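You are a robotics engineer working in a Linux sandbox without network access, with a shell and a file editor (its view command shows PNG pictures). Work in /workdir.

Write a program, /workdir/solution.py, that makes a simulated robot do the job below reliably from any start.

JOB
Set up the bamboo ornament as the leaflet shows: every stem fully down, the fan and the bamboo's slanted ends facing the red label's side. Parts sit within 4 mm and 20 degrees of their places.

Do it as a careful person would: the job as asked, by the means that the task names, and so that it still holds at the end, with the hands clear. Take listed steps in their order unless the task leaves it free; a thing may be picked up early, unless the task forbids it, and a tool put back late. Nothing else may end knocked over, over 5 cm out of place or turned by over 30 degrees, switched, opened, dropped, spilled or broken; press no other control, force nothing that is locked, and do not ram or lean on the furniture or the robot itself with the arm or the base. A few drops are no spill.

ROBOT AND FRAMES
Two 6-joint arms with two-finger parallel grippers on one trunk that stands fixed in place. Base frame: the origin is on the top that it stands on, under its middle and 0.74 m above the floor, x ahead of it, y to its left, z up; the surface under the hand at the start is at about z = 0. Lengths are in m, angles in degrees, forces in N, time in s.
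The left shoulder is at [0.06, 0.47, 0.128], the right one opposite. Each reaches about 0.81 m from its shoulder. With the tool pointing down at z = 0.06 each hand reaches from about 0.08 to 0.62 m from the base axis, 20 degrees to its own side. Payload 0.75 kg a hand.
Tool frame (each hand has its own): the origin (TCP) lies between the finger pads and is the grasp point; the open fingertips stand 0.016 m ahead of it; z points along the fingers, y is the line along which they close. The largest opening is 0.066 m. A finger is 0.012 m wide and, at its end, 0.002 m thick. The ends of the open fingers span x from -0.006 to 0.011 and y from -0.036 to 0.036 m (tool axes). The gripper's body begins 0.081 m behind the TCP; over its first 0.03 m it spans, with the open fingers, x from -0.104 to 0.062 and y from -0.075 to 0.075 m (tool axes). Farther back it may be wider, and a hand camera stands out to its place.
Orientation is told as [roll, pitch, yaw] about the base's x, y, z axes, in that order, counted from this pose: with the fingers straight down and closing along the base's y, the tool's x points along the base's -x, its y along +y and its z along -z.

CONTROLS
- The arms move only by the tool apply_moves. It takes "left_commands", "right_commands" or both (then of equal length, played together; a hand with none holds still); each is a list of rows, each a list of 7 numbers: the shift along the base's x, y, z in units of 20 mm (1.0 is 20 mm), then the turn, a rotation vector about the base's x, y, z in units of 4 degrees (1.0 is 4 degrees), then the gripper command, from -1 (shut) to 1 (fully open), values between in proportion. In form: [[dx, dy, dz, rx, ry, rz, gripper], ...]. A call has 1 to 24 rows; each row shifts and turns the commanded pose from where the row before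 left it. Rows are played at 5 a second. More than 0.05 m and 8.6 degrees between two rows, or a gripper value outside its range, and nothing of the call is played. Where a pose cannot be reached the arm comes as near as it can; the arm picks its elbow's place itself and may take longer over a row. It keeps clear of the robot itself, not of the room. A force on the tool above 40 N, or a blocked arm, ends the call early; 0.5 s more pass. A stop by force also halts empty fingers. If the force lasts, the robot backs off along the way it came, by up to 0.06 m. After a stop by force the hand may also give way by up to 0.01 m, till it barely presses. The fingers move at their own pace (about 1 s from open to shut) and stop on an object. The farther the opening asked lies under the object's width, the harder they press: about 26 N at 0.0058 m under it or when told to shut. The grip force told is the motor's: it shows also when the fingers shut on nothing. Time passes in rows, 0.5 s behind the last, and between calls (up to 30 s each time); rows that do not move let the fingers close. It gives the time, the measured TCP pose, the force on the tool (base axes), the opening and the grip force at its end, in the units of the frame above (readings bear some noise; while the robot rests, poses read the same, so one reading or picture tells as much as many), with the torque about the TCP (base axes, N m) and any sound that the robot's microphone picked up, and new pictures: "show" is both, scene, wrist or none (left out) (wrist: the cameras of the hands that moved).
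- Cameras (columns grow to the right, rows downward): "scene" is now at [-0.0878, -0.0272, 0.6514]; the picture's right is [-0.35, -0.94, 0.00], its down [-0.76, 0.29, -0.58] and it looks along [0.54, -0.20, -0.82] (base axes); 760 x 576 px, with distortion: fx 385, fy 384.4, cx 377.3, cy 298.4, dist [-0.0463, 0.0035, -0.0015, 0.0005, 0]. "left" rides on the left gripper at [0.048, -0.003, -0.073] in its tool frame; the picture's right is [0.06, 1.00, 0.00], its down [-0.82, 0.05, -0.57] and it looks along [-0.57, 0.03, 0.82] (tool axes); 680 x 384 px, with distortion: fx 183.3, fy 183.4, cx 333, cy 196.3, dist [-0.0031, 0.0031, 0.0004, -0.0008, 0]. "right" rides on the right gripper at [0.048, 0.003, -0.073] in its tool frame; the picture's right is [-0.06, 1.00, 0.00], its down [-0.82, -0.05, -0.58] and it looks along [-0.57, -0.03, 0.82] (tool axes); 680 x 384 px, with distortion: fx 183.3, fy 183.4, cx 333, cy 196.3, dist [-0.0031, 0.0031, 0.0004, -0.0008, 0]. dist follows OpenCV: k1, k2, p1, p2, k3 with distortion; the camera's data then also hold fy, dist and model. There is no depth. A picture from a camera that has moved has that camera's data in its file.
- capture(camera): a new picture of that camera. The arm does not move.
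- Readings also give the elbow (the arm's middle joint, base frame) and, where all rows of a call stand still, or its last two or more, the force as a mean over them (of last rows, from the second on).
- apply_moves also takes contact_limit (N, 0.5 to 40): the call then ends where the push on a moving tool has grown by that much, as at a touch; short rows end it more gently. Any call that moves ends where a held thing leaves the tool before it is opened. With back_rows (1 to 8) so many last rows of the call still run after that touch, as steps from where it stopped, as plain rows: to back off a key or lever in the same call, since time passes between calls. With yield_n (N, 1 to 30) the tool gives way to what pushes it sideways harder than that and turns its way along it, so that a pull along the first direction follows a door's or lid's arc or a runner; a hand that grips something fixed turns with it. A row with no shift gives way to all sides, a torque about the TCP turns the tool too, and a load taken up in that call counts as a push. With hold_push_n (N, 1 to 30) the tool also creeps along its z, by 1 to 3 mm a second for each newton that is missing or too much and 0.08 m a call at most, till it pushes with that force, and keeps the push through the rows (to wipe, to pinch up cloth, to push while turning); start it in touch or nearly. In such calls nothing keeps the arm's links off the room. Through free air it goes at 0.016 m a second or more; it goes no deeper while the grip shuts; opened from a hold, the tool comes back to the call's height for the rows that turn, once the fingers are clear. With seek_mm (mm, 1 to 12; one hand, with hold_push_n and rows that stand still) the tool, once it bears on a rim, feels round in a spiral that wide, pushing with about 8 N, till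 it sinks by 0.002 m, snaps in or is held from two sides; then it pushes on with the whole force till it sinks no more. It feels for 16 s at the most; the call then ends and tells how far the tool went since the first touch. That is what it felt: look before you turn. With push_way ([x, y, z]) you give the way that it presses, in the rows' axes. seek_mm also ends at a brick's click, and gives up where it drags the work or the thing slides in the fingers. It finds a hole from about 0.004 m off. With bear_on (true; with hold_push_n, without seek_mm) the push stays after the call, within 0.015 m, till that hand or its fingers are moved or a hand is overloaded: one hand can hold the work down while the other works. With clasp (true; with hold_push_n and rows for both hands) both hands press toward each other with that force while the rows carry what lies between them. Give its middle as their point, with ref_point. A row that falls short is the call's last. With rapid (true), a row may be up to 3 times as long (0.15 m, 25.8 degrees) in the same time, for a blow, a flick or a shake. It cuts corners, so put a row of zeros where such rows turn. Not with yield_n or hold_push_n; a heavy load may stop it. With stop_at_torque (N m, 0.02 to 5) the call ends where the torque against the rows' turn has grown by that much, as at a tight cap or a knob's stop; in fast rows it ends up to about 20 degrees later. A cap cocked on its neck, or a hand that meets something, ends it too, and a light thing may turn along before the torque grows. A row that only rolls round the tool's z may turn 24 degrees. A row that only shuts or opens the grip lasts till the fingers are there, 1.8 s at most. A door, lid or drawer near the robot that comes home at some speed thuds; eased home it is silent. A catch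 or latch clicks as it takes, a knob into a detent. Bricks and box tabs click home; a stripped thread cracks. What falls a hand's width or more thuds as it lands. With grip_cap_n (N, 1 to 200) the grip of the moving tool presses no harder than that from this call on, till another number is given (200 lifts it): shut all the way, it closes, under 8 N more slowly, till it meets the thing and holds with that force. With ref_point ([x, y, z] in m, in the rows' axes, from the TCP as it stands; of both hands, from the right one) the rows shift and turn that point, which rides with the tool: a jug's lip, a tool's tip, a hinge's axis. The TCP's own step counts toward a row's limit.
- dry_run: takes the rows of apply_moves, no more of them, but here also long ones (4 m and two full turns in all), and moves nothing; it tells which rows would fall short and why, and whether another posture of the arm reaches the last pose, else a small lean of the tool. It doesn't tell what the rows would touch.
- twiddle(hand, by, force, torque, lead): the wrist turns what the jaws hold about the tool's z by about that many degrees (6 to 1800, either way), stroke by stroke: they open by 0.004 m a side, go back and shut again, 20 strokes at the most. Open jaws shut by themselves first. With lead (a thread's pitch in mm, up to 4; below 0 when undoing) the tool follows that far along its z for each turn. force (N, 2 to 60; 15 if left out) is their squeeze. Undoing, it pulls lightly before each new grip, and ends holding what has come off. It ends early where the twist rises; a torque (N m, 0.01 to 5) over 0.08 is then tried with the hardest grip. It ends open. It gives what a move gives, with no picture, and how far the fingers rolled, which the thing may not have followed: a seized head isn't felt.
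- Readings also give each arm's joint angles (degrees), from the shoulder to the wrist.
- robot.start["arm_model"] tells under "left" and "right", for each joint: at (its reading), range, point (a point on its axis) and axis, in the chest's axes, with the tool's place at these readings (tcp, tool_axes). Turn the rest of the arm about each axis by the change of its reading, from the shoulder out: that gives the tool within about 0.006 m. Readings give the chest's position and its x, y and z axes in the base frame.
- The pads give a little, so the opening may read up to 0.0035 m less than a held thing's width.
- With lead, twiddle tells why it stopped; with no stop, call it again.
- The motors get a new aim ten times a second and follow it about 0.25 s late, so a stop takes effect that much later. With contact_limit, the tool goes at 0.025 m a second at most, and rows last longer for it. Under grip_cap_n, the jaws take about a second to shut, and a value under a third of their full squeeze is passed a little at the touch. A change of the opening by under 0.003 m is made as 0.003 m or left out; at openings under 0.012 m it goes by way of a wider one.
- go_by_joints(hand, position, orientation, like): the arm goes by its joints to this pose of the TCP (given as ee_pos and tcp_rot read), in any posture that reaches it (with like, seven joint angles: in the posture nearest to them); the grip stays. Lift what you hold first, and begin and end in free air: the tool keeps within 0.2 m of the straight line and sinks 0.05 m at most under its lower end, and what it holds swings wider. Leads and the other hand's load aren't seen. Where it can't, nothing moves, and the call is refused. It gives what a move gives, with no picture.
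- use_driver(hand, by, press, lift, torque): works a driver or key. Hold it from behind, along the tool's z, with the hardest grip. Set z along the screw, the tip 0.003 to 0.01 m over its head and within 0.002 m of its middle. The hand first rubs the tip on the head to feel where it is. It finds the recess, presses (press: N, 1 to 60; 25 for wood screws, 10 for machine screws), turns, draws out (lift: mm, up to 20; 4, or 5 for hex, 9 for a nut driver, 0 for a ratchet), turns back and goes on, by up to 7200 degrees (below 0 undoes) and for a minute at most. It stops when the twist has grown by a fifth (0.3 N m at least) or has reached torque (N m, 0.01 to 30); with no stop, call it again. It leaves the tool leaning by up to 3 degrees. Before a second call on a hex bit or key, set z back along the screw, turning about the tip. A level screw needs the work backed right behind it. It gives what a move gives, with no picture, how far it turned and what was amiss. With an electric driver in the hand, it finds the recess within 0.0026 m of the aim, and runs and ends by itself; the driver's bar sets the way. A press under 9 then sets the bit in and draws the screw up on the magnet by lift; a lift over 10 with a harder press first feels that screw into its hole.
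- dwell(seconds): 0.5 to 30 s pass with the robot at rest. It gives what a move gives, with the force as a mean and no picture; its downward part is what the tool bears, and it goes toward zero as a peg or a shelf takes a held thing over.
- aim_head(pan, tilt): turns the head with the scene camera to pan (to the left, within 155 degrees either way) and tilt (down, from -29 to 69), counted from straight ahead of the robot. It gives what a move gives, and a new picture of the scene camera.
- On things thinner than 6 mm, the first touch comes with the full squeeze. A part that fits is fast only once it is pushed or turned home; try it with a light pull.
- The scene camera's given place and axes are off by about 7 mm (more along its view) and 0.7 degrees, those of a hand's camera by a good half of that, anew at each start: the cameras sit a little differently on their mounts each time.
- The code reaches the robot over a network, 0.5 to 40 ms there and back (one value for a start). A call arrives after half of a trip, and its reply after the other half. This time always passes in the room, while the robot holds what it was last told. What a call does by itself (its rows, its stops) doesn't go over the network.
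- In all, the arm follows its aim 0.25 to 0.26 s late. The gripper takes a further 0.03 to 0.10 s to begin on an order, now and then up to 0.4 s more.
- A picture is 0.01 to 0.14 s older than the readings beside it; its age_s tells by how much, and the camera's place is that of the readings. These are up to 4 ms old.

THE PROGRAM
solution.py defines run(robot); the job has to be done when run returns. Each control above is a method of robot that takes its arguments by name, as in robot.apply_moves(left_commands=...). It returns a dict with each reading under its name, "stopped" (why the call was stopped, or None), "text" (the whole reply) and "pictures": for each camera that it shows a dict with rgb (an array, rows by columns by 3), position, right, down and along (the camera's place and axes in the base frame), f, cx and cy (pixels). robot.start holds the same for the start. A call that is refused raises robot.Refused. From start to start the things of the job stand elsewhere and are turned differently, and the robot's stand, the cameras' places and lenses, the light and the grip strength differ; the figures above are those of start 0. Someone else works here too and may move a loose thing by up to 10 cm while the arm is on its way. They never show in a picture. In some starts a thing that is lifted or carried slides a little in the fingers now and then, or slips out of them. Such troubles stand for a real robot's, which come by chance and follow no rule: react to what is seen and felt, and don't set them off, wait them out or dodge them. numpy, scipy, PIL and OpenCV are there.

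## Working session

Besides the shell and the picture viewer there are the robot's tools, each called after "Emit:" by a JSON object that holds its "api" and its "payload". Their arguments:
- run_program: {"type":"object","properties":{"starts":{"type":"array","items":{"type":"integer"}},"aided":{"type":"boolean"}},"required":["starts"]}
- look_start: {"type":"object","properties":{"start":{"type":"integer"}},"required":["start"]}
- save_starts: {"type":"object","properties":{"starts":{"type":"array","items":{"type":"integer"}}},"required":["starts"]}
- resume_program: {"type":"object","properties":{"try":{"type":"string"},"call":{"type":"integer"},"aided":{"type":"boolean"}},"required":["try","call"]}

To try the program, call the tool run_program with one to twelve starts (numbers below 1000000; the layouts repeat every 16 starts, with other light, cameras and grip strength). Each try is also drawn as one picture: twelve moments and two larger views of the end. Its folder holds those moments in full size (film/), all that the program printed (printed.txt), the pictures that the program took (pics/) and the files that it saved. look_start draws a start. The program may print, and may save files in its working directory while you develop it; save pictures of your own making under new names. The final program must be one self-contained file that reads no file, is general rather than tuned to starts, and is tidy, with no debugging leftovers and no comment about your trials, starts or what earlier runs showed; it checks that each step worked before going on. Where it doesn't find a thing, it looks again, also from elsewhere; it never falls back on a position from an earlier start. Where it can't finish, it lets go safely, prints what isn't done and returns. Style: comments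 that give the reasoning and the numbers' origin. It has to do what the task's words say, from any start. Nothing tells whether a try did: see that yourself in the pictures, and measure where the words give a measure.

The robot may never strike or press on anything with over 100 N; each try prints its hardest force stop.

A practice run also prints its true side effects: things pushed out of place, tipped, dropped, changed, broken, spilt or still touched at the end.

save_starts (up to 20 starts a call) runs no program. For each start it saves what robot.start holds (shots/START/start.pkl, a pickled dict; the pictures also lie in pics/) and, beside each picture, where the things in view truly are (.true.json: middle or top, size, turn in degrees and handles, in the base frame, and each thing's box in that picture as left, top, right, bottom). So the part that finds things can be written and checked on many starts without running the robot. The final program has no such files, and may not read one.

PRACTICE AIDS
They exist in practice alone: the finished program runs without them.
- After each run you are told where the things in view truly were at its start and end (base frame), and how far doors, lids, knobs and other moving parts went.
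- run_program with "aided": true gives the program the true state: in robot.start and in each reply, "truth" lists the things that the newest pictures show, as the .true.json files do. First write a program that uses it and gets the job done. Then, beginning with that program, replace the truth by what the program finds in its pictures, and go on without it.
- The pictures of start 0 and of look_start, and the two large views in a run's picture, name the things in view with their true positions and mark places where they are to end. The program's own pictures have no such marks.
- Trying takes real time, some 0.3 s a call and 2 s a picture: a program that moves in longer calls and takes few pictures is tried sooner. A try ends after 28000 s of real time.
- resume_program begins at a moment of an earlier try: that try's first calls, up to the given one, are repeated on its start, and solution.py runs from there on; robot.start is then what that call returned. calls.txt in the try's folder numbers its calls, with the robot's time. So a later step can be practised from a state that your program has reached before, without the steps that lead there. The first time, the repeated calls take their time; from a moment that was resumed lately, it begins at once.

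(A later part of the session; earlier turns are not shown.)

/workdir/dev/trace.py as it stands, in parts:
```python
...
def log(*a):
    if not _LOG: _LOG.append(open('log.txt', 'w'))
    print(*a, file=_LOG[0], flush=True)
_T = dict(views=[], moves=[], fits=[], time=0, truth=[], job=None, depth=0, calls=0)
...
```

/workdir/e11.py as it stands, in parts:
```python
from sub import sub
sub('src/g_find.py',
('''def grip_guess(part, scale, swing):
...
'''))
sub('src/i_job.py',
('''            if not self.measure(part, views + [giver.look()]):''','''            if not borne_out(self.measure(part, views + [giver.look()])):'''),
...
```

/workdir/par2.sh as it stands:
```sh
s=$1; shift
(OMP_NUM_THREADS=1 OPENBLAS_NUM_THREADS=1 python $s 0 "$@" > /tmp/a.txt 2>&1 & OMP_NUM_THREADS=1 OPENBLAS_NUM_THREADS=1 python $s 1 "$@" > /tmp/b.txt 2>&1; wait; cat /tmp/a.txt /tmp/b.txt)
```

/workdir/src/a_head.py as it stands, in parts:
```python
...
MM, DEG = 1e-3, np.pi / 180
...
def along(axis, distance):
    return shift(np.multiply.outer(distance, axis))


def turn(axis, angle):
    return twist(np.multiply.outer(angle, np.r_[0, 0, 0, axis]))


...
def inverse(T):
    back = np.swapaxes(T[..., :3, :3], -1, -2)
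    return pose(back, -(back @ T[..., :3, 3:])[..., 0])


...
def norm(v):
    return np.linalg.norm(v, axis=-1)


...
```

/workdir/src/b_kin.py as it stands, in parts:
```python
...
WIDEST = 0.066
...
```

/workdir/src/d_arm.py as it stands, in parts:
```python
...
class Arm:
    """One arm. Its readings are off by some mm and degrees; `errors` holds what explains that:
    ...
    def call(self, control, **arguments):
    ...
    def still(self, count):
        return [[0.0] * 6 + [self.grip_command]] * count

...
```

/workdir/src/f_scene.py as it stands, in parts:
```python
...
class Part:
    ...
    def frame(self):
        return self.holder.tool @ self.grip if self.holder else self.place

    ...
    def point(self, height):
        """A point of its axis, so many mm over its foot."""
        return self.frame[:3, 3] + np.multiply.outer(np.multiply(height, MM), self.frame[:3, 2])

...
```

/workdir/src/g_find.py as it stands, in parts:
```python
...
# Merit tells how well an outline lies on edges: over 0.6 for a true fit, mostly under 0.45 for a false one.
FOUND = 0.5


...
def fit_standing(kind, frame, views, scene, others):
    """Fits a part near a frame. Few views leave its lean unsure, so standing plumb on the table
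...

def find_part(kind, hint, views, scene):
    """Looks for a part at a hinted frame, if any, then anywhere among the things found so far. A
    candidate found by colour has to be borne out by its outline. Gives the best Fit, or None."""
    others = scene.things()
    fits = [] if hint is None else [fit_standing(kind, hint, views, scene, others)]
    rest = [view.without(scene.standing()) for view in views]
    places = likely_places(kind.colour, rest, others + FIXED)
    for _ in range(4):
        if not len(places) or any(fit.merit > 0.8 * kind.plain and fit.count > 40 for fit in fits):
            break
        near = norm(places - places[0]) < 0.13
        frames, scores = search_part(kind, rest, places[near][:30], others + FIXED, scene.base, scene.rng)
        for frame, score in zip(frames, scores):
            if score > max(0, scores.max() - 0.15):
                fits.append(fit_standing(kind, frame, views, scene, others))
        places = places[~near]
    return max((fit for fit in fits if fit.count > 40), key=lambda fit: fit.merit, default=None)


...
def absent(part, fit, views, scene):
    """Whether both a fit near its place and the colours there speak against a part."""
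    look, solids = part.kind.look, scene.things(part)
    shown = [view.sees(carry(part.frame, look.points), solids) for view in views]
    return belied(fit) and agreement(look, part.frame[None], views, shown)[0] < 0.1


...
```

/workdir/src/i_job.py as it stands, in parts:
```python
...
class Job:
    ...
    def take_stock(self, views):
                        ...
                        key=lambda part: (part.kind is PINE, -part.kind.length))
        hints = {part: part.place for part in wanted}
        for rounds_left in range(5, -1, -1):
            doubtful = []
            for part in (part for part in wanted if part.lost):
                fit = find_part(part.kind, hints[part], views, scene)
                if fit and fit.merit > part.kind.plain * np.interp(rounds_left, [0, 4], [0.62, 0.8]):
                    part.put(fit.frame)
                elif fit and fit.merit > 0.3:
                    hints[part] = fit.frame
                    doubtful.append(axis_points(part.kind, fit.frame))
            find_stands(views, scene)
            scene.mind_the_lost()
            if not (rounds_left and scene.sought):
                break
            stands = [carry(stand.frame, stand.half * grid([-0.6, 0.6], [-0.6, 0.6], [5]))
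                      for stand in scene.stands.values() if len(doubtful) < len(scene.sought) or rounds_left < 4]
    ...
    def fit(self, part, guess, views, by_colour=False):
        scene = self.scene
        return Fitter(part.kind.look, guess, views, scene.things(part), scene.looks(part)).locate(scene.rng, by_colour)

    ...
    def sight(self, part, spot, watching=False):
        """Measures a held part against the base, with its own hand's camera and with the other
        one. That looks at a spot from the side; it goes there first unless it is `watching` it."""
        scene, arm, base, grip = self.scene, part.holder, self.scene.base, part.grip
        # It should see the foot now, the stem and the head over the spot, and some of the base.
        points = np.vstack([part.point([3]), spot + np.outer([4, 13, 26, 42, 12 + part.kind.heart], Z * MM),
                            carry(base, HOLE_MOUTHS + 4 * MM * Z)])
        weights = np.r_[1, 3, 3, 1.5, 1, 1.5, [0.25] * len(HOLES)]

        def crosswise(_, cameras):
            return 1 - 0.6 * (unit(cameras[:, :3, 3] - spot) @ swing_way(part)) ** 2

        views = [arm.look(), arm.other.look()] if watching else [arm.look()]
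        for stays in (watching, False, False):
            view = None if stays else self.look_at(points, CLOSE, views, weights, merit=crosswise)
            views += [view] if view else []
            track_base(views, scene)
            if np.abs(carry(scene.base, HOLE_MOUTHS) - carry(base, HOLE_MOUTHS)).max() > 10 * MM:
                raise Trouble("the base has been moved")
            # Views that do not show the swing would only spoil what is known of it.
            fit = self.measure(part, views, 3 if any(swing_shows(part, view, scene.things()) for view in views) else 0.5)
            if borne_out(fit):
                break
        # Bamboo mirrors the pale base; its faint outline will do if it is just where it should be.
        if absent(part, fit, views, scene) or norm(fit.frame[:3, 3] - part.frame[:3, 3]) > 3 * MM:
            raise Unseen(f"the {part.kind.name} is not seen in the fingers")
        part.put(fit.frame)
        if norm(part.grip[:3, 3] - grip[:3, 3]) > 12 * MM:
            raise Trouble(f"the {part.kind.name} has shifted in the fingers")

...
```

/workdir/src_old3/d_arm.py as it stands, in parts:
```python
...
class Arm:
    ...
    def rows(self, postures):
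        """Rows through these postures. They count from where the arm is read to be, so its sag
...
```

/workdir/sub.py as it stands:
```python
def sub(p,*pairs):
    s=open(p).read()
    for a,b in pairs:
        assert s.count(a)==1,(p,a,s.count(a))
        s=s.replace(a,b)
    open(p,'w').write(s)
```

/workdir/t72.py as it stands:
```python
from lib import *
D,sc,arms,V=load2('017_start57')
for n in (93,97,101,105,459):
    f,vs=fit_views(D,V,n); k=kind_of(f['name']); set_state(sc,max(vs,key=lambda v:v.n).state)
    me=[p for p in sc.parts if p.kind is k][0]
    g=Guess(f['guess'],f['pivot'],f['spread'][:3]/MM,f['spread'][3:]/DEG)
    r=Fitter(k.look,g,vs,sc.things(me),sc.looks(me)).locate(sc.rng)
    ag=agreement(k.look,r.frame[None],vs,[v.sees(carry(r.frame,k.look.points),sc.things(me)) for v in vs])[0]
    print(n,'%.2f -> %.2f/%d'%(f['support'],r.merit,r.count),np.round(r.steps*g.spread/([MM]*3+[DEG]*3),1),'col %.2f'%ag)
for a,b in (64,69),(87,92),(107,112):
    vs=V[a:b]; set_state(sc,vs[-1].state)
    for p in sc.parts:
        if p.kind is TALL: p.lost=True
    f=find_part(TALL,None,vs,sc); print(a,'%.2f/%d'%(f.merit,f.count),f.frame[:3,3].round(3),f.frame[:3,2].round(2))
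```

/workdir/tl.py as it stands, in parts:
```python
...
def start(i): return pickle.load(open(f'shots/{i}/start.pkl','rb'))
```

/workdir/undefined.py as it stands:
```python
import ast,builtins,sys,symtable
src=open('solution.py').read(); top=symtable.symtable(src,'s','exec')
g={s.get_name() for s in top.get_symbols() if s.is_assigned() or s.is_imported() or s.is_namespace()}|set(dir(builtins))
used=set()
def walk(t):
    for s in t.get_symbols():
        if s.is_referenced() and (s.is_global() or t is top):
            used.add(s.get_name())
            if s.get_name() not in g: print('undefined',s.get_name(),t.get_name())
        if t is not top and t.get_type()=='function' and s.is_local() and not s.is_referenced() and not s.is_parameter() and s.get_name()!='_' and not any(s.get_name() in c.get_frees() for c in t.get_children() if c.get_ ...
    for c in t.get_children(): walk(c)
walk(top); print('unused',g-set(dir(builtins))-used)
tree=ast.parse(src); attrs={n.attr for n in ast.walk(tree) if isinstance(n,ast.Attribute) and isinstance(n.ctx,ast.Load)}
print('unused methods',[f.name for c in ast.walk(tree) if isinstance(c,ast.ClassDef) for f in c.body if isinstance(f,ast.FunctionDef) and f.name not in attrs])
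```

View /workdir/v/a.png

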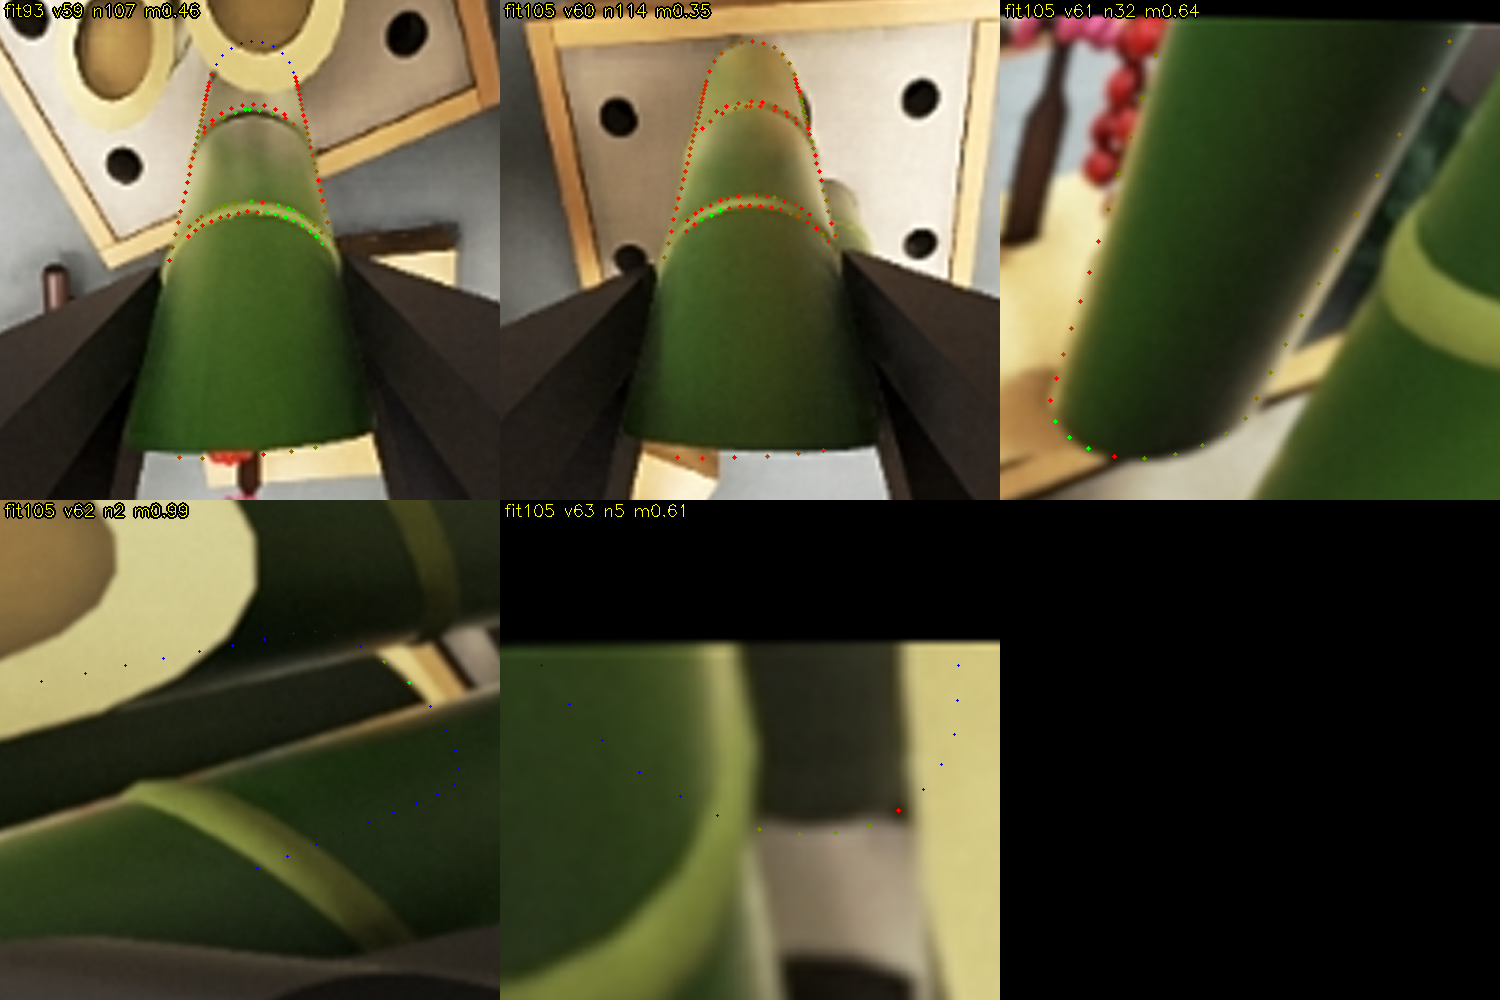

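```bash
cd /workdir && python - <<'E'
from sub import sub
sub('src/i_job.py',
("""        # Bamboo mirrors the pale base; its faint outline will do if it is just where it should be.
        if absent(part, fit, views, scene) or norm(fit.frame[:3, 3] - part.frame[:3, 3]) > 3 * MM:
""","""        # Seen along its length, bamboo mirrors the base. Such a faint outline will do if it is
        # just where it should be.
        if fit.merit < FAINT or norm(fit.frame[:3, 3] - part.frame[:3, 3]) > 3 * MM:
"""),
("""                elif fit and fit.merit > 0.3:""","""                elif fit and fit.merit > FAINT:"""))
sub('src/g_find.py',
("""FOUND = 0.5
""","""FOUND, FAINT = 0.5, 0.27
"""),
("""def find_part(kind, hint, views, scene):""",'''def look_alikes(kind, frame):
    """The poses easily taken for this one: turned about its axis or, lying, end for end."""
    heart = along(Z, kind.heart * MM)
    rolls = np.arange(0, 360 / kind.faces, 90) if kind.faces else [0]
    return [frame @ heart @ turn(X, flip * DEG) @ turn(Z, roll * DEG) @ inverse(heart)
            for flip in ((0, 180) if frame[2, 2] < 0.5 else (0,)) for roll in rolls if flip or roll]


def find_part(kind, hint, views, scene):'''),
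("""    return max((fit for fit in fits if fit.count > 40), key=lambda fit: fit.merit, default=None)
""","""
    def best():
        return max((fit for fit in fits if fit.count > 40), key=lambda fit: fit.merit, default=None)

    if best() and best().merit < kind.plain:
        fits += [fit_standing(kind, frame, views, scene, others) for frame in look_alikes(kind, best().frame)]
    return best()
"""))
E
python t72.py | tail -3; time bash par2.sh t62.py 1
```

```text
64 0.63/345 [0.1 0.2 0. ] [ 0.7 -0.8  0. ]
87 0.69/395 [0.1 0.2 0. ] [ 0.7 -0.8 -0. ]
107 0.68/348 [0.1 0.2 0. ] [ 0.7 -0.8  0. ]
t0 midd 1/0/-2 [1.00 c0.25]; gold 1/2/3 [1.07 c0.11] 13.6s
t1 midd 1/0/-2 [1.13 c0.21] 13.9s
t7 gold 2/0/-1 [0.98 c-0.06]; kale 1/36/0 [0.96 c0.34] 16.6s
50 midd 1/1/-4 [0.71 c0.31]; gold 1/0/-2 [0.85 c-0.04]; kale 1/0/0 [0.83 c0.18] 30.8s
52 gold 4/6/3 [0.87 c-0.29]; kale 2/0/0 [0.83 c0.06] 24.0s
56 shor 2/0/2 [0.79 c0.06]; gold 4/5/2 [0.92 c-0.06]; kale 3/0/0 [0.99 c0.24] 21.0s
58 gold 2/1/-6 [1.11 c0.19] 9.0s
61 shor 1/0/1 [1.02 c0.22]; plum 1/0/0 [1.05 c0.23]; gold 0/1/0 [1.04 c0.25] 13.3s
91 gold 2/1/4 [0.96 c-0.06]; kale 2/93/0 [0.86 c0.65] 16.6s
good 79/81  mean merit 1.002  false accepted 2
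15 gold 1/0/-0 [1.10 c0.04] 9.9s
t6 shor 1/1/1 [0.90 c0.16]; gold 1/0/-1 [0.76 c-0.16]; pine 6/6/0 [0.73 c0.53] 20.1s
48 gold 1/1/-0 [1.04 c0.23]; kale 1/0/0 [0.90 c0.20] 17.6s
51 shor 2/1/1 [1.02 c0.22]; gold 1/0/-1 [0.99 c0.24]; kale 1/0/0 [1.07 c0.15] 13.9s
53 tall 3/0/1 [0.97 c0.21]; midd 1/0/0 [0.86 c0.22]; shor 2/0/1 [0.76 c0.05]; plum 3/1/0 [1.02 c0.10]; gold 1/0/0 [1.01 c-0.11]; kale 4/0/0 [0.96 c0.17]; pine 12/179/0 [0.80 c0.38] 23.1s
57 kale 3/0/0 [1.02 c-0.06] 14.5s
60 tall 2/0/1 [0.78 c0.27]; midd 2/0/-0 [0.79 c0.28]; shor 2/0/1 [0.79 c-0.06]; gold 2/1/-0 [0.89 c0.18] 20.9s
62 gold 0/0/1 [0.94 c-0.13]; kale 0/0/0 [0.98 c0.12]; pine 76/91/0 [1.09 c0.67] 10.9s
good 70/72  mean merit 1.023  false accepted 2
real	2m52.931s
user	5m11.630s
sys	0m2.750s
```

```bash
cd /workdir && cat build.sh && cat > dev/drop.py <<'E'


# ======== development only: lets parts fall, to try the recovery
_D = dict(rng=None, plan={}, seen={})
_play = Arm.play
def _play2(self, rows, picture=False):
    part = self.load
    if _D['rng'] is None: _D['rng'] = np.random.default_rng(int(abs(self.robot.start['right_wrist_force'][0] * 1e3 + self.robot.start['left_ee_pos'][0] * 1e6)))
    rng = _D['rng']
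    if part and self.opening == 0 and len(rows) > 3 and _T.get('tag') in ('pick', 'insert'):
        if part not in _D['plan']: _D['plan'][part] = rng.integers(1, 22) if rng.random() < 0.28 else 10 ** 6
        left = _D['plan'][part]
        _D['plan'][part] -= len(rows)
        if 0 < left <= len(rows):
            _play(self, rows[:left]); rows = rows[left:]
            log('   DROP', part.kind.name, 'foot', part.point(0) / MM, 'axis', part.frame[:3, 2], 'call', _T['calls'])
            g = float(np.clip(2 * (self.width + 0.012) / WIDEST - 1, -1, 1))
            self.call('apply_moves', show='none', **{self.side + '_commands': [[0.] * 6 + [g]] * 3})
            self.call('apply_moves', show='none', **{self.side + '_commands': self.still(1)})
            return _play(self, self.still(1))
    return _play(self, rows, picture)
Arm.play = _play2
E
cat dev/trace.py dev/drop.py > dev/trace_drop.py && ./build.sh dev/trace_drop.py && python undefined.py | grep -v "unused local"
```

```text
#!/bin/bash
# build.sh extra files...
cd /workdir; export LC_ALL=C; cat src/*.py "$@" > solution.py
unused {'Grasps', 'stand_look', 'os'}
unused methods []
```

Emit:
{"api": "run_program", "payload": {"starts": [64,65,66,68,69,70,72,73,74,76], "aided": true}}

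```text
start 64: the program ran to its end; ended at 922 s after 390 calls; force stops 0; side effects: none; picture: runs/018_start64/film.png
truly, at the start (base frame, m): ornament base middle [0.3, -0.157, 0.034], turned -109.0 degrees; short bamboo middle [0.315, 0.073, 0.069], turned -118.0 degrees; middle bamboo middle [0.335, 0.021, 0.084], turned 2.0 degrees; tall bamboo middle [0.295, 0.124, 0.099], turned -33.0 degrees; pine sprig middle [0.382, -0.34, 0.015], turned 10.0 degrees; pine sprig middle [0.135, -0.268, 0.015], turned -168.0 degrees; plum blossom sprig middle [0.233, -0.391, 0.069], turned -92.0 degrees; berry sprig middle [0.235, -0.319, 0.065], turned -92.0 degrees; purple kale rosette middle [0.19, 0.094, 0.038], turned -163.0 degrees; gold fan middle [0.26, 0.008, 0.051], turned -28.0 degrees; wiring chart middle [0.601, 0.54, 0.163], turned -90.0 degrees; sprig stand middle [0.272, -0.356, 0.014], turned -92.0 degrees; blue plug middle [0.328, 0.392, 0.007], turned -90.0 degrees; yellow plug middle [0.33, 0.336, 0.007], turned -90.0 degrees; yellow plug middle [0.33, 0.216, 0.007], turned -90.0 degrees; yellow lead middle [0.22, 0.276, 0.003]
truly, at the end (base frame, m): ornament base middle [0.3, -0.157, 0.034], turned -109.0 degrees; short bamboo middle [0.299, -0.175, 0.098], turned -115.0 degrees; middle bamboo middle [0.31, -0.142, 0.113], turned -107.0 degrees; tall bamboo middle [0.338, -0.17, 0.128], turned -105.0 degrees; pine sprig middle [0.358, -0.123, 0.099], turned -130.0 degrees; pine sprig middle [0.325, -0.22, 0.099], turned -167.0 degrees; plum blossom sprig middle [0.31, -0.102, 0.098], turned 173.0 degrees; berry sprig middle [0.275, -0.207, 0.094], turned 78.0 degrees; purple kale rosette middle [0.265, -0.116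, 0.073], turned -41.0 degrees; gold fan middle [0.247, -0.169, 0.08], turned -111.0 degrees; blue plug middle [0.328, 0.392, 0.007], turned -90.0 degrees; sprig stand middle [0.271, -0.357, 0.014], turned -91.0 degrees; yellow plug middle [0.33, 0.336, 0.007], turned -90.0 degrees; yellow lead middle [0.22, 0.276, 0.003]; wiring chart middle [0.601, 0.54, 0.163], turned -90.0 degrees; yellow plug middle [0.33, 0.216, 0.007], turned -90.0 degrees
Trying again: the right arm was stopped: stopped in row 1 (right hand): the held thing left the tool; the commanded pose is now the measured one
Trying again: the berry sprig has slipped out of the fingers
The ornament is set up.

start 65: the program ran to its end; ended at 2823 s after 1117 calls; force stops 0; side effects: none; picture: runs/018_start65/film.png
truly, at the start (base frame, m): ornament base middle [0.341, -0.166, 0.034], turned 179.0 degrees; short bamboo middle [0.383, 0.04, 0.069], turned -143.0 degrees; middle bamboo middle [0.38, -0.015, 0.084], turned -23.0 degrees; tall bamboo middle [0.387, 0.095, 0.099], turned -58.0 degrees; pine sprig middle [0.393, -0.301, 0.015], turned 32.0 degrees; pine sprig middle [0.161, -0.298, 0.015], turned -106.0 degrees; plum blossom sprig middle [0.26, -0.476, 0.077], turned -120.0 degrees; berry sprig middle [0.261, -0.398, 0.065], turned -120.0 degrees; purple kale rosette middle [0.201, -0.208, 0.038], turned -61.0 degrees; gold fan middle [0.306, 0.004, 0.051], turned -53.0 degrees; wiring chart middle [0.651, 0.49, 0.163], turned -90.0 degrees; sprig stand middle [0.293, -0.434, 0.014], turned -97.0 degrees; blue plug middle [0.378, 0.342, 0.007], turned -90.0 degrees; yellow plug middle [0.38, 0.286, 0.007], turned -90.0 degrees; ornament leaflet middle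 [0.566, -0.211, 0.133], turned -93.0 degrees; yellow lead middle [0.27, 0.226, 0.003]
truly, at the end (base frame, m): ornament base middle [0.348, -0.174, 0.034], turned -177.0 degrees; short bamboo middle [0.331, -0.179, 0.098], turned -170.0 degrees; middle bamboo middle [0.365, -0.178, 0.113], turned 177.0 degrees; tall bamboo middle [0.35, -0.214, 0.128], turned 179.0 degrees; pine sprig middle [0.299, -0.22, 0.099], turned -69.0 degrees; pine sprig middle [0.401, -0.215, 0.099], turned 155.0 degrees; plum blossom sprig middle [0.402, -0.163, 0.098], turned 170.0 degrees; berry sprig middle [0.296, -0.171, 0.094], turned -65.0 degrees; purple kale rosette middle [0.374, -0.127, 0.073], turned 67.0 degrees; gold fan middle [0.319, -0.13, 0.08], turned -167.0 degrees; sprig stand middle [0.293, -0.434, 0.014], turned -97.0 degrees; blue plug middle [0.378, 0.342, 0.007], turned -90.0 degrees; yellow plug middle [0.38, 0.286, 0.007], turned -90.0 degrees; yellow lead middle [0.27, 0.226, 0.003]; wiring chart middle [0.651, 0.49, 0.163], turned -90.0 degrees
Trying again: the pine sprig has slipped out of the fingers
Trying again: the pine sprig has slipped out of the fingers
Trying again: the plum blossom sprig has slipped out of the fingers
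Trying again: the gold fan did not go into its hole
Trying again: the gold fan is not seen in the fingers
Trying again: the gold fan did not go into its hole
Trying again: the gold fan did not go into its hole
Trying again: the gold fan did not go into its hole
Trying again: the base has been moved
Trying again: the fingers did not close on the kale rosette
Trying again: the fingers did not close on the kale rosette
Trying again: the fingers did not close on the kale rosette
Trying again: the kale rosette has slipped out of the fingers
Giving up: the pine sprig could not be set
Not in place: pine sprig

start 66: the program ran to its end; ended at 943 s after 381 calls; force stops 0; side effects: none; picture: runs/018_start66/film.png
truly, at the start (base frame, m): ornament base middle [0.301, -0.203, 0.034], turned -92.0 degrees; short bamboo middle [0.259, 0.022, 0.069], turned -135.0 degrees; middle bamboo middle [0.263, -0.033, 0.084], turned -15.0 degrees; tall bamboo middle [0.254, 0.077, 0.099], turned -50.0 degrees; pine sprig middle [0.143, -0.229, 0.015], turned 129.0 degrees; pine sprig middle [0.413, -0.413, 0.015], turned -57.0 degrees; plum blossom sprig middle [0.219, -0.425, 0.069], turned -78.0 degrees; berry sprig middle [0.204, -0.354, 0.065], turned -78.0 degrees; purple kale rosette middle [0.361, -0.02, 0.038], turned 54.0 degrees; gold fan middle [0.187, -0.024, 0.051], turned -45.0 degrees; wiring chart middle [0.601, 0.49, 0.163], turned -90.0 degrees; sprig stand middle [0.249, -0.381, 0.014], turned -78.0 degrees; blue plug middle [0.328, 0.342, 0.007], turned -90.0 degrees; yellow plug middle [0.33, 0.286, 0.007], turned -90.0 degrees; ornament leaflet middle [0.534, -0.117, 0.133], turned -93.0 degrees; yellow lead middle [0.219,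 0.226, 0.003]
truly, at the end (base frame, m): ornament base middle [0.301, -0.203, 0.034], turned -92.0 degrees; short bamboo middle [0.305, -0.22, 0.098], turned -89.0 degrees; middle bamboo middle [0.307, -0.186, 0.113], turned -98.0 degrees; tall bamboo middle [0.341, -0.205, 0.128], turned -93.0 degrees; pine sprig middle [0.347, -0.154, 0.099], turned 43.0 degrees; pine sprig middle [0.343, -0.256, 0.099], turned -85.0 degrees; plum blossom sprig middle [0.296, -0.148, 0.098], turned -127.0 degrees; berry sprig middle [0.291, -0.257, 0.094], turned 36.0 degrees; purple kale rosette middle [0.256, -0.173, 0.073], turned 12.0 degrees; gold fan middle [0.253, -0.228, 0.08], turned 86.0 degrees; sprig stand middle [0.249, -0.383, 0.014], turned -78.0 degrees; blue plug middle [0.328, 0.342, 0.007], turned -90.0 degrees; yellow plug middle [0.33, 0.286, 0.007], turned -90.0 degrees; wiring chart middle [0.601, 0.49, 0.163], turned -90.0 degrees; yellow lead middle [0.219, 0.226, 0.003]
Trying again: the middle bamboo has slipped out of the fingers
Trying again: the pine sprig has slipped out of the fingers
The ornament is set up.

start 68: the program ran to its end; ended at 1062 s after 453 calls; force stops 0; side effects: none; picture: runs/018_start68/film.png
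truly, at the start (base frame, m): ornament base middle [0.241, -0.148, 0.034], turned 117.0 degrees; short bamboo middle [0.319, 0.073, 0.069], turned -140.0 degrees; middle bamboo middle [0.319, 0.018, 0.084], turned -20.0 degrees; tall bamboo middle [0.319, 0.128, 0.099], turned -55.0 degrees; pine sprig middle [0.302, -0.375, 0.07], turned 18.0 degrees; pine sprig middle [0.269, -0.461, 0.015], turned 58.0 degrees; plum blossom sprig middle [0.229, -0.375, 0.069], turned -88.0 degrees; berry sprig middle [0.226, -0.303, 0.065], turned -88.0 degrees; purple kale rosette middle [0.147, 0.027, 0.038], turned -96.0 degrees; gold fan middle [0.244, 0.033, 0.051], turned -50.0 degrees; blue plug middle [0.328, 0.392, 0.007], turned -90.0 degrees; sprig stand middle [0.265, -0.337, 0.014], turned -88.0 degrees; yellow plug middle [0.33, 0.336, 0.007], turned -90.0 degrees; wiring chart middle [0.601, 0.54, 0.163], turned -90.0 degrees; yellow lead middle [0.22, 0.276, 0.003]; ornament leaflet middle [0.526, -0.208, 0.133], turned -102.0 degrees
truly, at the end (base frame, m): ornament base middle [0.241, -0.148, 0.034], turned 117.0 degrees; short bamboo middle [0.229, -0.135, 0.098], turned 114.0 degrees; middle bamboo middle [0.244, -0.166, 0.113], turned 122.0 degrees; tall bamboo middle [0.205, -0.167, 0.128], turned 121.0 degrees; pine sprig middle [0.225, -0.213, 0.099], turned -18.0 degrees; pine sprig middle [0.178, -0.123, 0.099], turned 102.0 degrees; plum blossom sprig middle [0.273, -0.194, 0.098], turned -78.0 degrees; berry sprig middle [0.224, -0.095, 0.094], turned 146.0 degrees; purple kale rosette middle [0.295, -0.153, 0.073], turned -73.0 degrees; gold fan middle [0.269, -0.103, 0.08], turned 117.0 degrees; blue plug middle [0.328, 0.392, 0.007], turned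 -90.0 degrees; sprig stand middle [0.264, -0.337, 0.014], turned -88.0 degrees; yellow plug middle [0.33, 0.336, 0.007], turned -90.0 degrees; yellow lead middle [0.22, 0.276, 0.003]; wiring chart middle [0.601, 0.54, 0.163], turned -90.0 degrees; yellow plug middle [0.33, 0.216, 0.007], turned -90.0 degrees
Trying again: the right arm was stopped: stopped in row 3 (right hand): the held thing left the tool; the commanded pose is now the measured one
Trying again: the tall bamboo has slipped out of the fingers
Trying again: the berry sprig has slipped out of the fingers
Trying again: the berry sprig is not where it was
The ornament is set up.

start 69: the program ran to its end; ended at 1714 s after 560 calls; force stops 0; side effects: none; picture: runs/018_start69/film.png
truly, at the start (base frame, m): ornament base middle [0.287, -0.14, 0.034], turned -83.0 degrees; short bamboo middle [0.257, 0.074, 0.069], turned -118.0 degrees; middle bamboo middle [0.277, 0.023, 0.084], turned 2.0 degrees; tall bamboo middle [0.237, 0.125, 0.099], turned -33.0 degrees; pine sprig middle [0.162, -0.258, 0.015], turned 23.0 degrees; pine sprig middle [0.12, -0.142, 0.015], turned 104.0 degrees; plum blossom sprig middle [0.28, -0.434, 0.069], turned -89.0 degrees; berry sprig middle [0.279, -0.362, 0.065], turned -89.0 degrees; purple kale rosette middle [0.369, 0.122, 0.038], turned -60.0 degrees; gold fan middle [0.202, 0.009, 0.051], turned -28.0 degrees; blue plug middle [0.328, 0.392, 0.007], turned -90.0 degrees; wiring chart middle [0.601, 0.54, 0.163], turned -90.0 degrees; yellow plug middle [0.33, 0.336, 0.007], turned -90.0 degrees; yellow plug middle [0.33, 0.216, 0.007], turned -90.0 degrees; yellow lead middle [0.22, 0.276, 0.003]; sprig stand middle [0.317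, -0.398, 0.014], turned -89.0 degrees
truly, at the end (base frame, m): ornament base middle [0.287, -0.14, 0.034], turned -83.0 degrees; short bamboo middle [0.293, -0.155, 0.098], turned -83.0 degrees; middle bamboo middle [0.289, -0.122, 0.113], turned -90.0 degrees; tall bamboo middle [0.326, -0.134, 0.128], turned -88.0 degrees; pine sprig middle [0.323, -0.083, 0.099], turned 32.0 degrees; pine sprig middle [0.336, -0.184, 0.099], turned 86.0 degrees; plum blossom sprig middle [0.272, -0.086, 0.098], turned 152.0 degrees; berry sprig middle [0.286, -0.195, 0.094], turned 41.0 degrees; purple kale rosette middle [0.369, 0.122, 0.038], turned -60.0 degrees; gold fan middle [0.22, -0.064, 0.065], turned -107.0 degrees; sprig stand middle [0.317, -0.398, 0.014], turned -90.0 degrees; blue plug middle [0.328, 0.392, 0.007], turned -90.0 degrees; yellow plug middle [0.33, 0.336, 0.007], turned -90.0 degrees; wiring chart middle [0.601, 0.54, 0.163], turned -90.0 degrees; yellow lead middle [0.22, 0.276, 0.003]; ornament leaflet middle [0.522, -0.24, 0.133], turned -85.0 degrees
Trying again: the right arm was stopped: stopped in row 5 (right hand): the held thing left the tool; the commanded pose is now the measured one
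Trying again: the right arm was stopped: stopped in row 5 (right hand): the held thing left the tool; the commanded pose is now the measured one
Trying again: the right arm was stopped: stopped in row 7 (right hand): the held thing left the tool; the commanded pose is now the measured one
Trying again: no way was found to take the pine sprig
Trying again: the pine sprig has slipped out of the fingers
Trying again: the gold fan has slipped out of the fingers
Giving up: the gold fan could not be set
Not in place: gold fan, kale rosette

start 70: the program ran to its end; ended at 1232 s after 503 calls; force stops 0; side effects: none; picture: runs/018_start70/film.png
truly, at the start (base frame, m): ornament base middle [0.349, -0.185, 0.034], turned 88.0 degrees; short bamboo middle [0.354, 0.07, 0.069], turned -134.0 degrees; middle bamboo middle [0.36, 0.015, 0.084], turned -14.0 degrees; tall bamboo middle [0.349, 0.124, 0.099], turned -49.0 degrees; pine sprig middle [0.254, -0.073, 0.015], turned 89.0 degrees; pine sprig middle [0.369, -0.472, 0.015], turned 31.0 degrees; plum blossom sprig middle [0.28, -0.384, 0.069], turned -90.0 degrees; berry sprig middle [0.281, -0.312, 0.065], turned -90.0 degrees; purple kale rosette middle [0.549, 0.103, 0.038], turned 5.0 degrees; gold fan middle [0.284, 0.023, 0.051], turned -44.0 degrees; blue plug middle [0.378, 0.392, 0.007], turned -90.0 degrees; wiring chart middle [0.651, 0.54, 0.163], turned -90.0 degrees; yellow plug middle [0.38, 0.336, 0.007], turned -90.0 degrees; sprig stand middle [0.318, -0.348, 0.014], turned -90.0 degrees; yellow lead middle [0.27, 0.276, 0.003]; yellow plug middle [0.38, 0.216, 0.007], turned -90.0 degrees
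truly, at the end (base frame, m): ornament base middle [0.349, -0.185, 0.034], turned 88.0 degrees; short bamboo middle [0.345, -0.168, 0.098], turned 90.0 degrees; middle bamboo middle [0.343, -0.203, 0.113], turned 93.0 degrees; tall bamboo middle [0.309, -0.183, 0.128], turned 87.0 degrees; pine sprig middle [0.307, -0.132, 0.099], turned 73.0 degrees; pine sprig middle [0.303, -0.235, 0.099], turned -180.0 degrees; plum blossom sprig middle [0.355, -0.241, 0.098], turned 108.0 degrees; berry sprig middle [0.36, -0.131, 0.094], turned -8.0 degrees; purple kale rosette middle [0.394, -0.216, 0.073], turned -23.0 degrees; gold fan middle [0.397, -0.16, 0.08], turned -93.0 degrees; sprig stand middle [0.318, -0.349, 0.014], turned -90.0 degrees; blue plug middle [0.378, 0.392, 0.007], turned -90.0 degrees; yellow plug middle [0.38, 0.336, 0.007], turned -90.0 degrees; yellow lead middle [0.27, 0.276, 0.003]; yellow plug middle [0.38, 0.216, 0.007], turned -90.0 degrees
Trying again: the kale rosette has slipped out of the fingers
The ornament is set up.

start 72: the program ran to its end; ended at 988 s after 424 calls; force stops 0; side effects: none; picture: runs/018_start72/film.png
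truly, at the start (base frame, m): ornament base middle [0.222, -0.164, 0.034], turned 127.0 degrees; short bamboo middle [0.408, 0.077, 0.069], turned -138.0 degrees; middle bamboo middle [0.41, 0.022, 0.084], turned -18.0 degrees; tall bamboo middle [0.406, 0.132, 0.099], turned -53.0 degrees; pine sprig middle [0.225, -0.366, 0.015], turned -163.0 degrees; pine sprig middle [0.387, -0.113, 0.015], turned -178.0 degrees; plum blossom sprig middle [0.309, -0.418, 0.069], turned -86.0 degrees; berry sprig middle [0.304, -0.346, 0.065], turned -86.0 degrees; purple kale rosette middle [0.137, 0.12, 0.038], turned -104.0 degrees; gold fan middle [0.335, 0.034, 0.051], turned -48.0 degrees; sprig stand middle [0.344, -0.379, 0.014], turned -86.0 degrees; blue plug middle [0.378, 0.392, 0.007], turned -90.0 degrees; yellow plug middle [0.38, 0.336, 0.007], turned -90.0 degrees; yellow lead middle [0.269, 0.276, 0.003]; wiring chart middle [0.651, 0.54, 0.163], turned -90.0 degrees; yellow plug middle [0.38, 0.216, 0.007], turned -90.0 degrees
truly, at the end (base frame, m): ornament base middle [0.222, -0.164, 0.034], turned 127.0 degrees; short bamboo middle [0.207, -0.154, 0.098], turned 123.0 degrees; middle bamboo middle [0.228, -0.181, 0.113], turned 128.0 degrees; tall bamboo middle [0.19, -0.189, 0.128], turned 126.0 degrees; pine sprig middle [0.156, -0.15, 0.099], turned 111.0 degrees; pine sprig middle [0.217, -0.231, 0.099], turned 172.0 degrees; plum blossom sprig middle [0.261, -0.203, 0.098], turned -50.0 degrees; berry sprig middle [0.195, -0.115, 0.094], turned -88.0 degrees; purple kale rosette middle [0.275, -0.158, 0.073], turned 167.0 degrees; gold fan middle [0.241, -0.114, 0.08], turned -54.0 degrees; sprig stand middle [0.344, -0.38, 0.014], turned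 -86.0 degrees; blue plug middle [0.378, 0.392, 0.007], turned -90.0 degrees; yellow plug middle [0.38, 0.336, 0.007], turned -90.0 degrees; yellow lead middle [0.269, 0.276, 0.003]; yellow plug middle [0.38, 0.216, 0.007], turned -90.0 degrees; wiring chart middle [0.651, 0.54, 0.163], turned -90.0 degrees
Trying again: no way was found to take the pine sprig
Trying again: the gold fan has slipped out of the fingers
Trying again: the kale rosette has slipped out of the fingers
The ornament is set up.

start 73: the program ran to its end; ended at 1111 s after 468 calls; force stops 0; side effects: none; picture: runs/018_start73/film.png
truly, at the start (base frame, m): ornament base middle [0.301, -0.18, 0.034], turned -161.0 degrees; short bamboo middle [0.395, 0.035, 0.069], turned -152.0 degrees; middle bamboo middle [0.384, -0.019, 0.084], turned -32.0 degrees; tall bamboo middle [0.407, 0.088, 0.099], turned -67.0 degrees; pine sprig middle [0.203, -0.36, 0.015], turned -12.0 degrees; pine sprig middle [0.344, -0.531, 0.015], turned -58.0 degrees; plum blossom sprig middle [0.298, -0.399, 0.069], turned -88.0 degrees; berry sprig middle [0.296, -0.327, 0.065], turned -88.0 degrees; purple kale rosette middle [0.12, -0.104, 0.038], turned -65.0 degrees; gold fan middle [0.314, 0.011, 0.051], turned -62.0 degrees; blue plug middle [0.378, 0.342, 0.007], turned -90.0 degrees; wiring chart middle [0.651, 0.49, 0.163], turned -90.0 degrees; yellow plug middle [0.38, 0.286, 0.007], turned -90.0 degrees; sprig stand middle [0.335, -0.362, 0.014], turned -88.0 degrees; yellow lead middle [0.269, 0.226, 0.003]; yellow plug middle [0.38, 0.166, 0.007], turned -90.0 degrees
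truly, at the end (base frame, m): ornament base middle [0.301, -0.18, 0.034], turned -161.0 degrees; short bamboo middle [0.286, -0.19, 0.098], turned -164.0 degrees; middle bamboo middle [0.319, -0.179, 0.113], turned -161.0 degrees; tall bamboo middle [0.314, -0.218, 0.128], turned -157.0 degrees; pine sprig middle [0.268, -0.239, 0.099], turned 95.0 degrees; pine sprig middle [0.363, -0.205, 0.099], turned -129.0 degrees; plum blossom sprig middle [0.35, -0.154, 0.098], turned 166.0 degrees; berry sprig middle [0.247, -0.19, 0.094], turned 135.0 degrees; purple kale rosette middle [0.312, -0.128, 0.073], turned -48.0 degrees; gold fan middle [0.26, -0.146, 0.08], turned -161.0 degrees; sprig stand middle [0.335, -0.362, 0.014], turned -88.0 degrees; blue plug middle [0.378, 0.342, 0.007], turned -90.0 degrees; yellow plug middle [0.38, 0.286, 0.007], turned -90.0 degrees; yellow lead middle [0.269, 0.226, 0.003]; wiring chart middle [0.651, 0.49, 0.163], turned -90.0 degrees
Trying again: the right arm was stopped: stopped in row 5 (right hand): the held thing left the tool; the commanded pose is now the measured one
Trying again: something holds the left hand up
Trying again: the tall bamboo is not where it was
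Trying again: the pine sprig has slipped out of the fingers
Trying again: the plum blossom sprig has slipped out of the fingers
The ornament is set up.

start 74: the program ran to its end; ended at 1074 s after 439 calls; force stops 0; side effects: none; picture: runs/018_start74/film.png
truly, at the start (base frame, m): ornament base middle [0.222, -0.18, 0.034], turned -87.0 degrees; short bamboo middle [0.407, 0.003, 0.069], turned -145.0 degrees; middle bamboo middle [0.402, -0.052, 0.084], turned -25.0 degrees; tall bamboo middle [0.412, 0.058, 0.099], turned -60.0 degrees; pine sprig middle [0.195, -0.32, 0.015], turned -80.0 degrees; pine sprig middle [0.382, -0.22, 0.015], turned 64.0 degrees; plum blossom sprig middle [0.304, -0.439, 0.069], turned -95.0 degrees; berry sprig middle [0.31, -0.367, 0.065], turned -95.0 degrees; purple kale rosette middle [0.085, -0.025, 0.038], turned -76.0 degrees; gold fan middle [0.329, -0.03, 0.051], turned -55.0 degrees; blue plug middle [0.378, 0.342, 0.007], turned -90.0 degrees; wiring chart middle [0.651, 0.49, 0.163], turned -90.0 degrees; yellow plug middle [0.38, 0.286, 0.007], turned -90.0 degrees; yellow lead middle [0.269, 0.226, 0.003]; sprig stand middle [0.345, -0.406, 0.014], turned -95.0 degrees; yellow plug middle [0.38, 0.166, 0.007], turned -90.0 degrees
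truly, at the end (base frame, m): ornament base middle [0.222, -0.18, 0.034], turned -87.0 degrees; short bamboo middle [0.228, -0.196, 0.098], turned -93.0 degrees; middle bamboo middle [0.226, -0.163, 0.113], turned -76.0 degrees; tall bamboo middle [0.262, -0.178, 0.128], turned -92.0 degrees; pine sprig middle [0.269, -0.229, 0.099], turned -132.0 degrees; pine sprig middle [0.264, -0.127, 0.099], turned -111.0 degrees; plum blossom sprig middle [0.211, -0.126, 0.098], turned 78.0 degrees; berry sprig middle [0.217, -0.236, 0.094], turned 35.0 degrees; purple kale rosette middle [0.175, -0.155, 0.073], turned -7.0 degrees; gold fan middle [0.178, -0.211, 0.08], turned -86.0 degrees; sprig stand middle [0.344, -0.407, 0.014], turned -95.0 degrees; blue plug middle [0.378, 0.342, 0.007], turned -90.0 degrees; yellow plug middle [0.38, 0.286, 0.007], turned -90.0 degrees; yellow lead middle [0.269, 0.226, 0.003]; wiring chart middle [0.651, 0.49, 0.163], turned -90.0 degrees
Trying again: the plum blossom sprig has slipped out of the fingers
Trying again: the gold fan has slipped out of the fingers
Trying again: the kale rosette is not where it was
Trying again: the kale rosette has slipped out of the fingers
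The ornament is set up.

start 76: the program ran to its end; ended at 967 s after 409 calls; force stops 0; side effects: none; picture: runs/018_start76/film.png
truly, at the start (base frame, m): ornament base middle [0.269, -0.176, 0.034], turned 85.0 degrees; short bamboo middle [0.263, 0.082, 0.069], turned -140.0 degrees; middle bamboo middle [0.263, 0.027, 0.084], turned -20.0 degrees; tall bamboo middle [0.263, 0.137, 0.099], turned -55.0 degrees; pine sprig middle [0.378, -0.364, 0.015], turned 26.0 degrees; pine sprig middle [0.402, -0.468, 0.015], turned -133.0 degrees; plum blossom sprig middle [0.239, -0.384, 0.069], turned -88.0 degrees; berry sprig middle [0.237, -0.312, 0.065], turned -88.0 degrees; purple kale rosette middle [0.137, -0.065, 0.038], turned 114.0 degrees; gold fan middle [0.188, 0.042, 0.051], turned -50.0 degrees; blue plug middle [0.328, 0.392, 0.007], turned -90.0 degrees; wiring chart middle [0.601, 0.54, 0.163], turned -90.0 degrees; yellow plug middle [0.33, 0.336, 0.007], turned -90.0 degrees; yellow plug middle [0.33, 0.216, 0.007], turned -90.0 degrees; yellow lead middle [0.219, 0.276, 0.003]; sprig stand middle [0.276, -0.347, 0.014], turned -88.0 degrees
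truly, at the end (base frame, m): ornament base middle [0.269, -0.176, 0.034], turned 85.0 degrees; short bamboo middle [0.265, -0.159, 0.098], turned 90.0 degrees; middle bamboo middle [0.263, -0.192, 0.113], turned 92.0 degrees; tall bamboo middle [0.229, -0.173, 0.128], turned 86.0 degrees; pine sprig middle [0.221, -0.223, 0.099], turned 86.0 degrees; pine sprig middle [0.23, -0.121, 0.099], turned 85.0 degrees; plum blossom sprig middle [0.272, -0.232, 0.098], turned -109.0 degrees; berry sprig middle [0.282, -0.122, 0.094], turned -47.0 degrees; purple kale rosette middle [0.312, -0.208, 0.073], turned -145.0 degrees; gold fan middle [0.318, -0.153, 0.08], turned -95.0 degrees; blue plug middle [0.328, 0.392, 0.007], turned -90.0 degrees; sprig stand middle [0.276, -0.347, 0.014], turned -88.0 degrees; yellow plug middle [0.33, 0.336, 0.007], turned -90.0 degrees; yellow lead middle [0.219, 0.276, 0.003]; wiring chart middle [0.601, 0.54, 0.163], turned -90.0 degrees; yellow plug middle [0.33, 0.216, 0.007], turned -90.0 degrees
Trying again: the tall bamboo has slipped out of the fingers
Trying again: the berry sprig has slipped out of the fingers
The ornament is set up.
```

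```bash
cd /workdir && grep -H "DROP\|STOPPED\|HEARD\|^END" runs/018_*/log.txt | sed 's/runs.018_start//; s/.log.txt//; s/; the commanded pose is now the measured one//' | cut -c1-170
```

```text
64:   DROP middle bamboo foot [338.8 -11.9  76.2] axis [0. 0. 1.] call 66
64:   STOPPED stopped in row 1 (right hand): the held thing left the tool 212.1 call 69 0.0 [-0.3 -0.2 -3.5]
64:   DROP tall bamboo foot [296.7 122.1  20. ] axis [-0.  0.  1.] call 134
64:   DROP berry sprig foot [ 237.6 -319.    49.2] axis [0. 0. 1.] call 246
64:END 921.7 390 pictures 134 cpu 149.980570884 r 84445.77629899979 []
65:   DROP pine sprig foot [ 202.7 -267.9  101.6] axis [-0.5  0.7  0.4] call 132
65:   DROP pine sprig foot [ 351.1 -246.    32.7] axis [ 0.5 -0.8 -0. ] call 190
65:   DROP plum blossom sprig foot [ 375.  -403.1  128.7] axis [ 0.1 -0.1  1. ] call 279
65:   HEARD thud, thud, thud 662.2 call 280
65:   DROP kale rosette foot [366.5 -99.5  89. ] axis [-0.2  0.   1. ] call 897
65:END 2823.2 1117 pictures 374 cpu 423.36979523 r 86903.04716491699 [3]
66:   DROP middle bamboo foot [ 295.1 -101.4   82.3] axis [ 0. -0.  1.] call 74
66:   DROP pine sprig foot [ 436.  -280.5  110.9] axis [-0.4 -0.9  0.2] call 165
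66:   DROP kale rosette foot [361.5 -20.8   6.8] axis [0. 0. 1.] call 347
66:END 943.2 381 pictures 133 cpu 175.41444835 r 84467.53632450104 []
68:   DROP middle bamboo foot [314.5  18.5  23.2] axis [0. 0. 1.] call 61
68:   STOPPED stopped in row 3 (right hand): the held thing left the tool 195.0 call 68 0.0 [-1.8 -4.  -2.1]
68:   DROP tall bamboo foot [313.1 130.7  44.4] axis [-0. -0.  1.] call 154
68:   DROP berry sprig foot [ 250.2 -188.9  213.8] axis [ 0. -0.  1.] call 273
68:   HEARD thud 651.9 call 274
68:END 1062.4 453 pictures 156 cpu 165.500618103 r 84611.75250864029 []
69:   STOPPED stopped in row 5 (right hand): the held thing left the tool 145.6 call 37 0.0 [-2.  -6.6 -2.7]
69:   STOPPED stopped in row 5 (right hand): the held thing left the tool 263.8 call 85 0.0108 [ 5.  12.7  5.9]
69:   STOPPED stopped in row 7 (right hand): the held thing left the tool 268.1 call 87 0.0 [1.6 1.8 0.9]
69:   DROP pine sprig foot [ 255.2 -200.9  146.6] axis [-0.2  0.4  0.9] call 211
69:   HEARD thud 554.9 call 212
69:   DROP gold fan foot [216.4 -35.6  85.3] axis [-0. -0.  1.] call 386
69:END 1713.7 560 pictures 216 cpu 295.565442271 r 85291.74459719658 [7, 8]
70:   DROP kale rosette foot [ 429.6 -185.7  118.5] axis [-0.1  0.1  1. ] call 350
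70:END 1231.5 503 pictures 180 cpu 184.323745567 r 84797.63187479973 []
72:   DROP gold fan foot [335.7  31.2  31.4] axis [-0.  0.  1.] call 316
72:   DROP kale rosette foot [137.1 117.6  23.2] axis [0. 0. 1.] call 366
72:END 987.6 424 pictures 150 cpu 145.837694289 r 84513.93789839745 []
73:   STOPPED stopped in row 5 (right hand): the held thing left the tool 150.9 call 37 0.0 [ 4.2 12.2  1.9]
73:   DROP pine sprig foot [ 220.8 -293.4   43.7] axis [-0.2 -1.  -0. ] call 252
73:   HEARD thud 636.4 call 253
73:   DROP plum blossom sprig foot [ 385.2 -228.4  174.5] axis [-0. -0.  1.] call 342
73:   HEARD thud, thud 835.5 call 343
73:   DROP kale rosette foot [ 121.2 -103.     4. ] axis [-0. -0.  1.] call 430
73:END 1110.8 468 pictures 160 cpu 162.952243018 r 84640.31463956833 []
74:   DROP plum blossom sprig foot [ 305.7 -183.8  166. ] axis [-0.  0.  1.] call 224
74:   HEARD thud 491.4 call 225
74:   HEARD thud 492.6 call 226
74:   DROP gold fan foot [318.  -34.5  64. ] axis [ 0. -0.  1.] call 285
74:   HEARD thud 744.8 call 329
74:   DROP kale rosette foot [198.1  13.8 126.3] axis [ 0.7 -0.7  0.2] call 382
74:   HEARD thud 927.7 call 383
74:END 1073.8 439 pictures 157 cpu 152.494495438 r 84562.34923577309 []
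76:   DROP tall bamboo foot [263.5 131.9  46.1] axis [-0.  0.  1.] call 127
76:   DROP berry sprig foot [ 279.7 -205.2  198.6] axis [-0.   0.1  1. ] call 256
76:   HEARD thud 625.1 call 257
76:END 966.6 409 pictures 146 cpu 160.624074996 r 84519.15515422821 []
```

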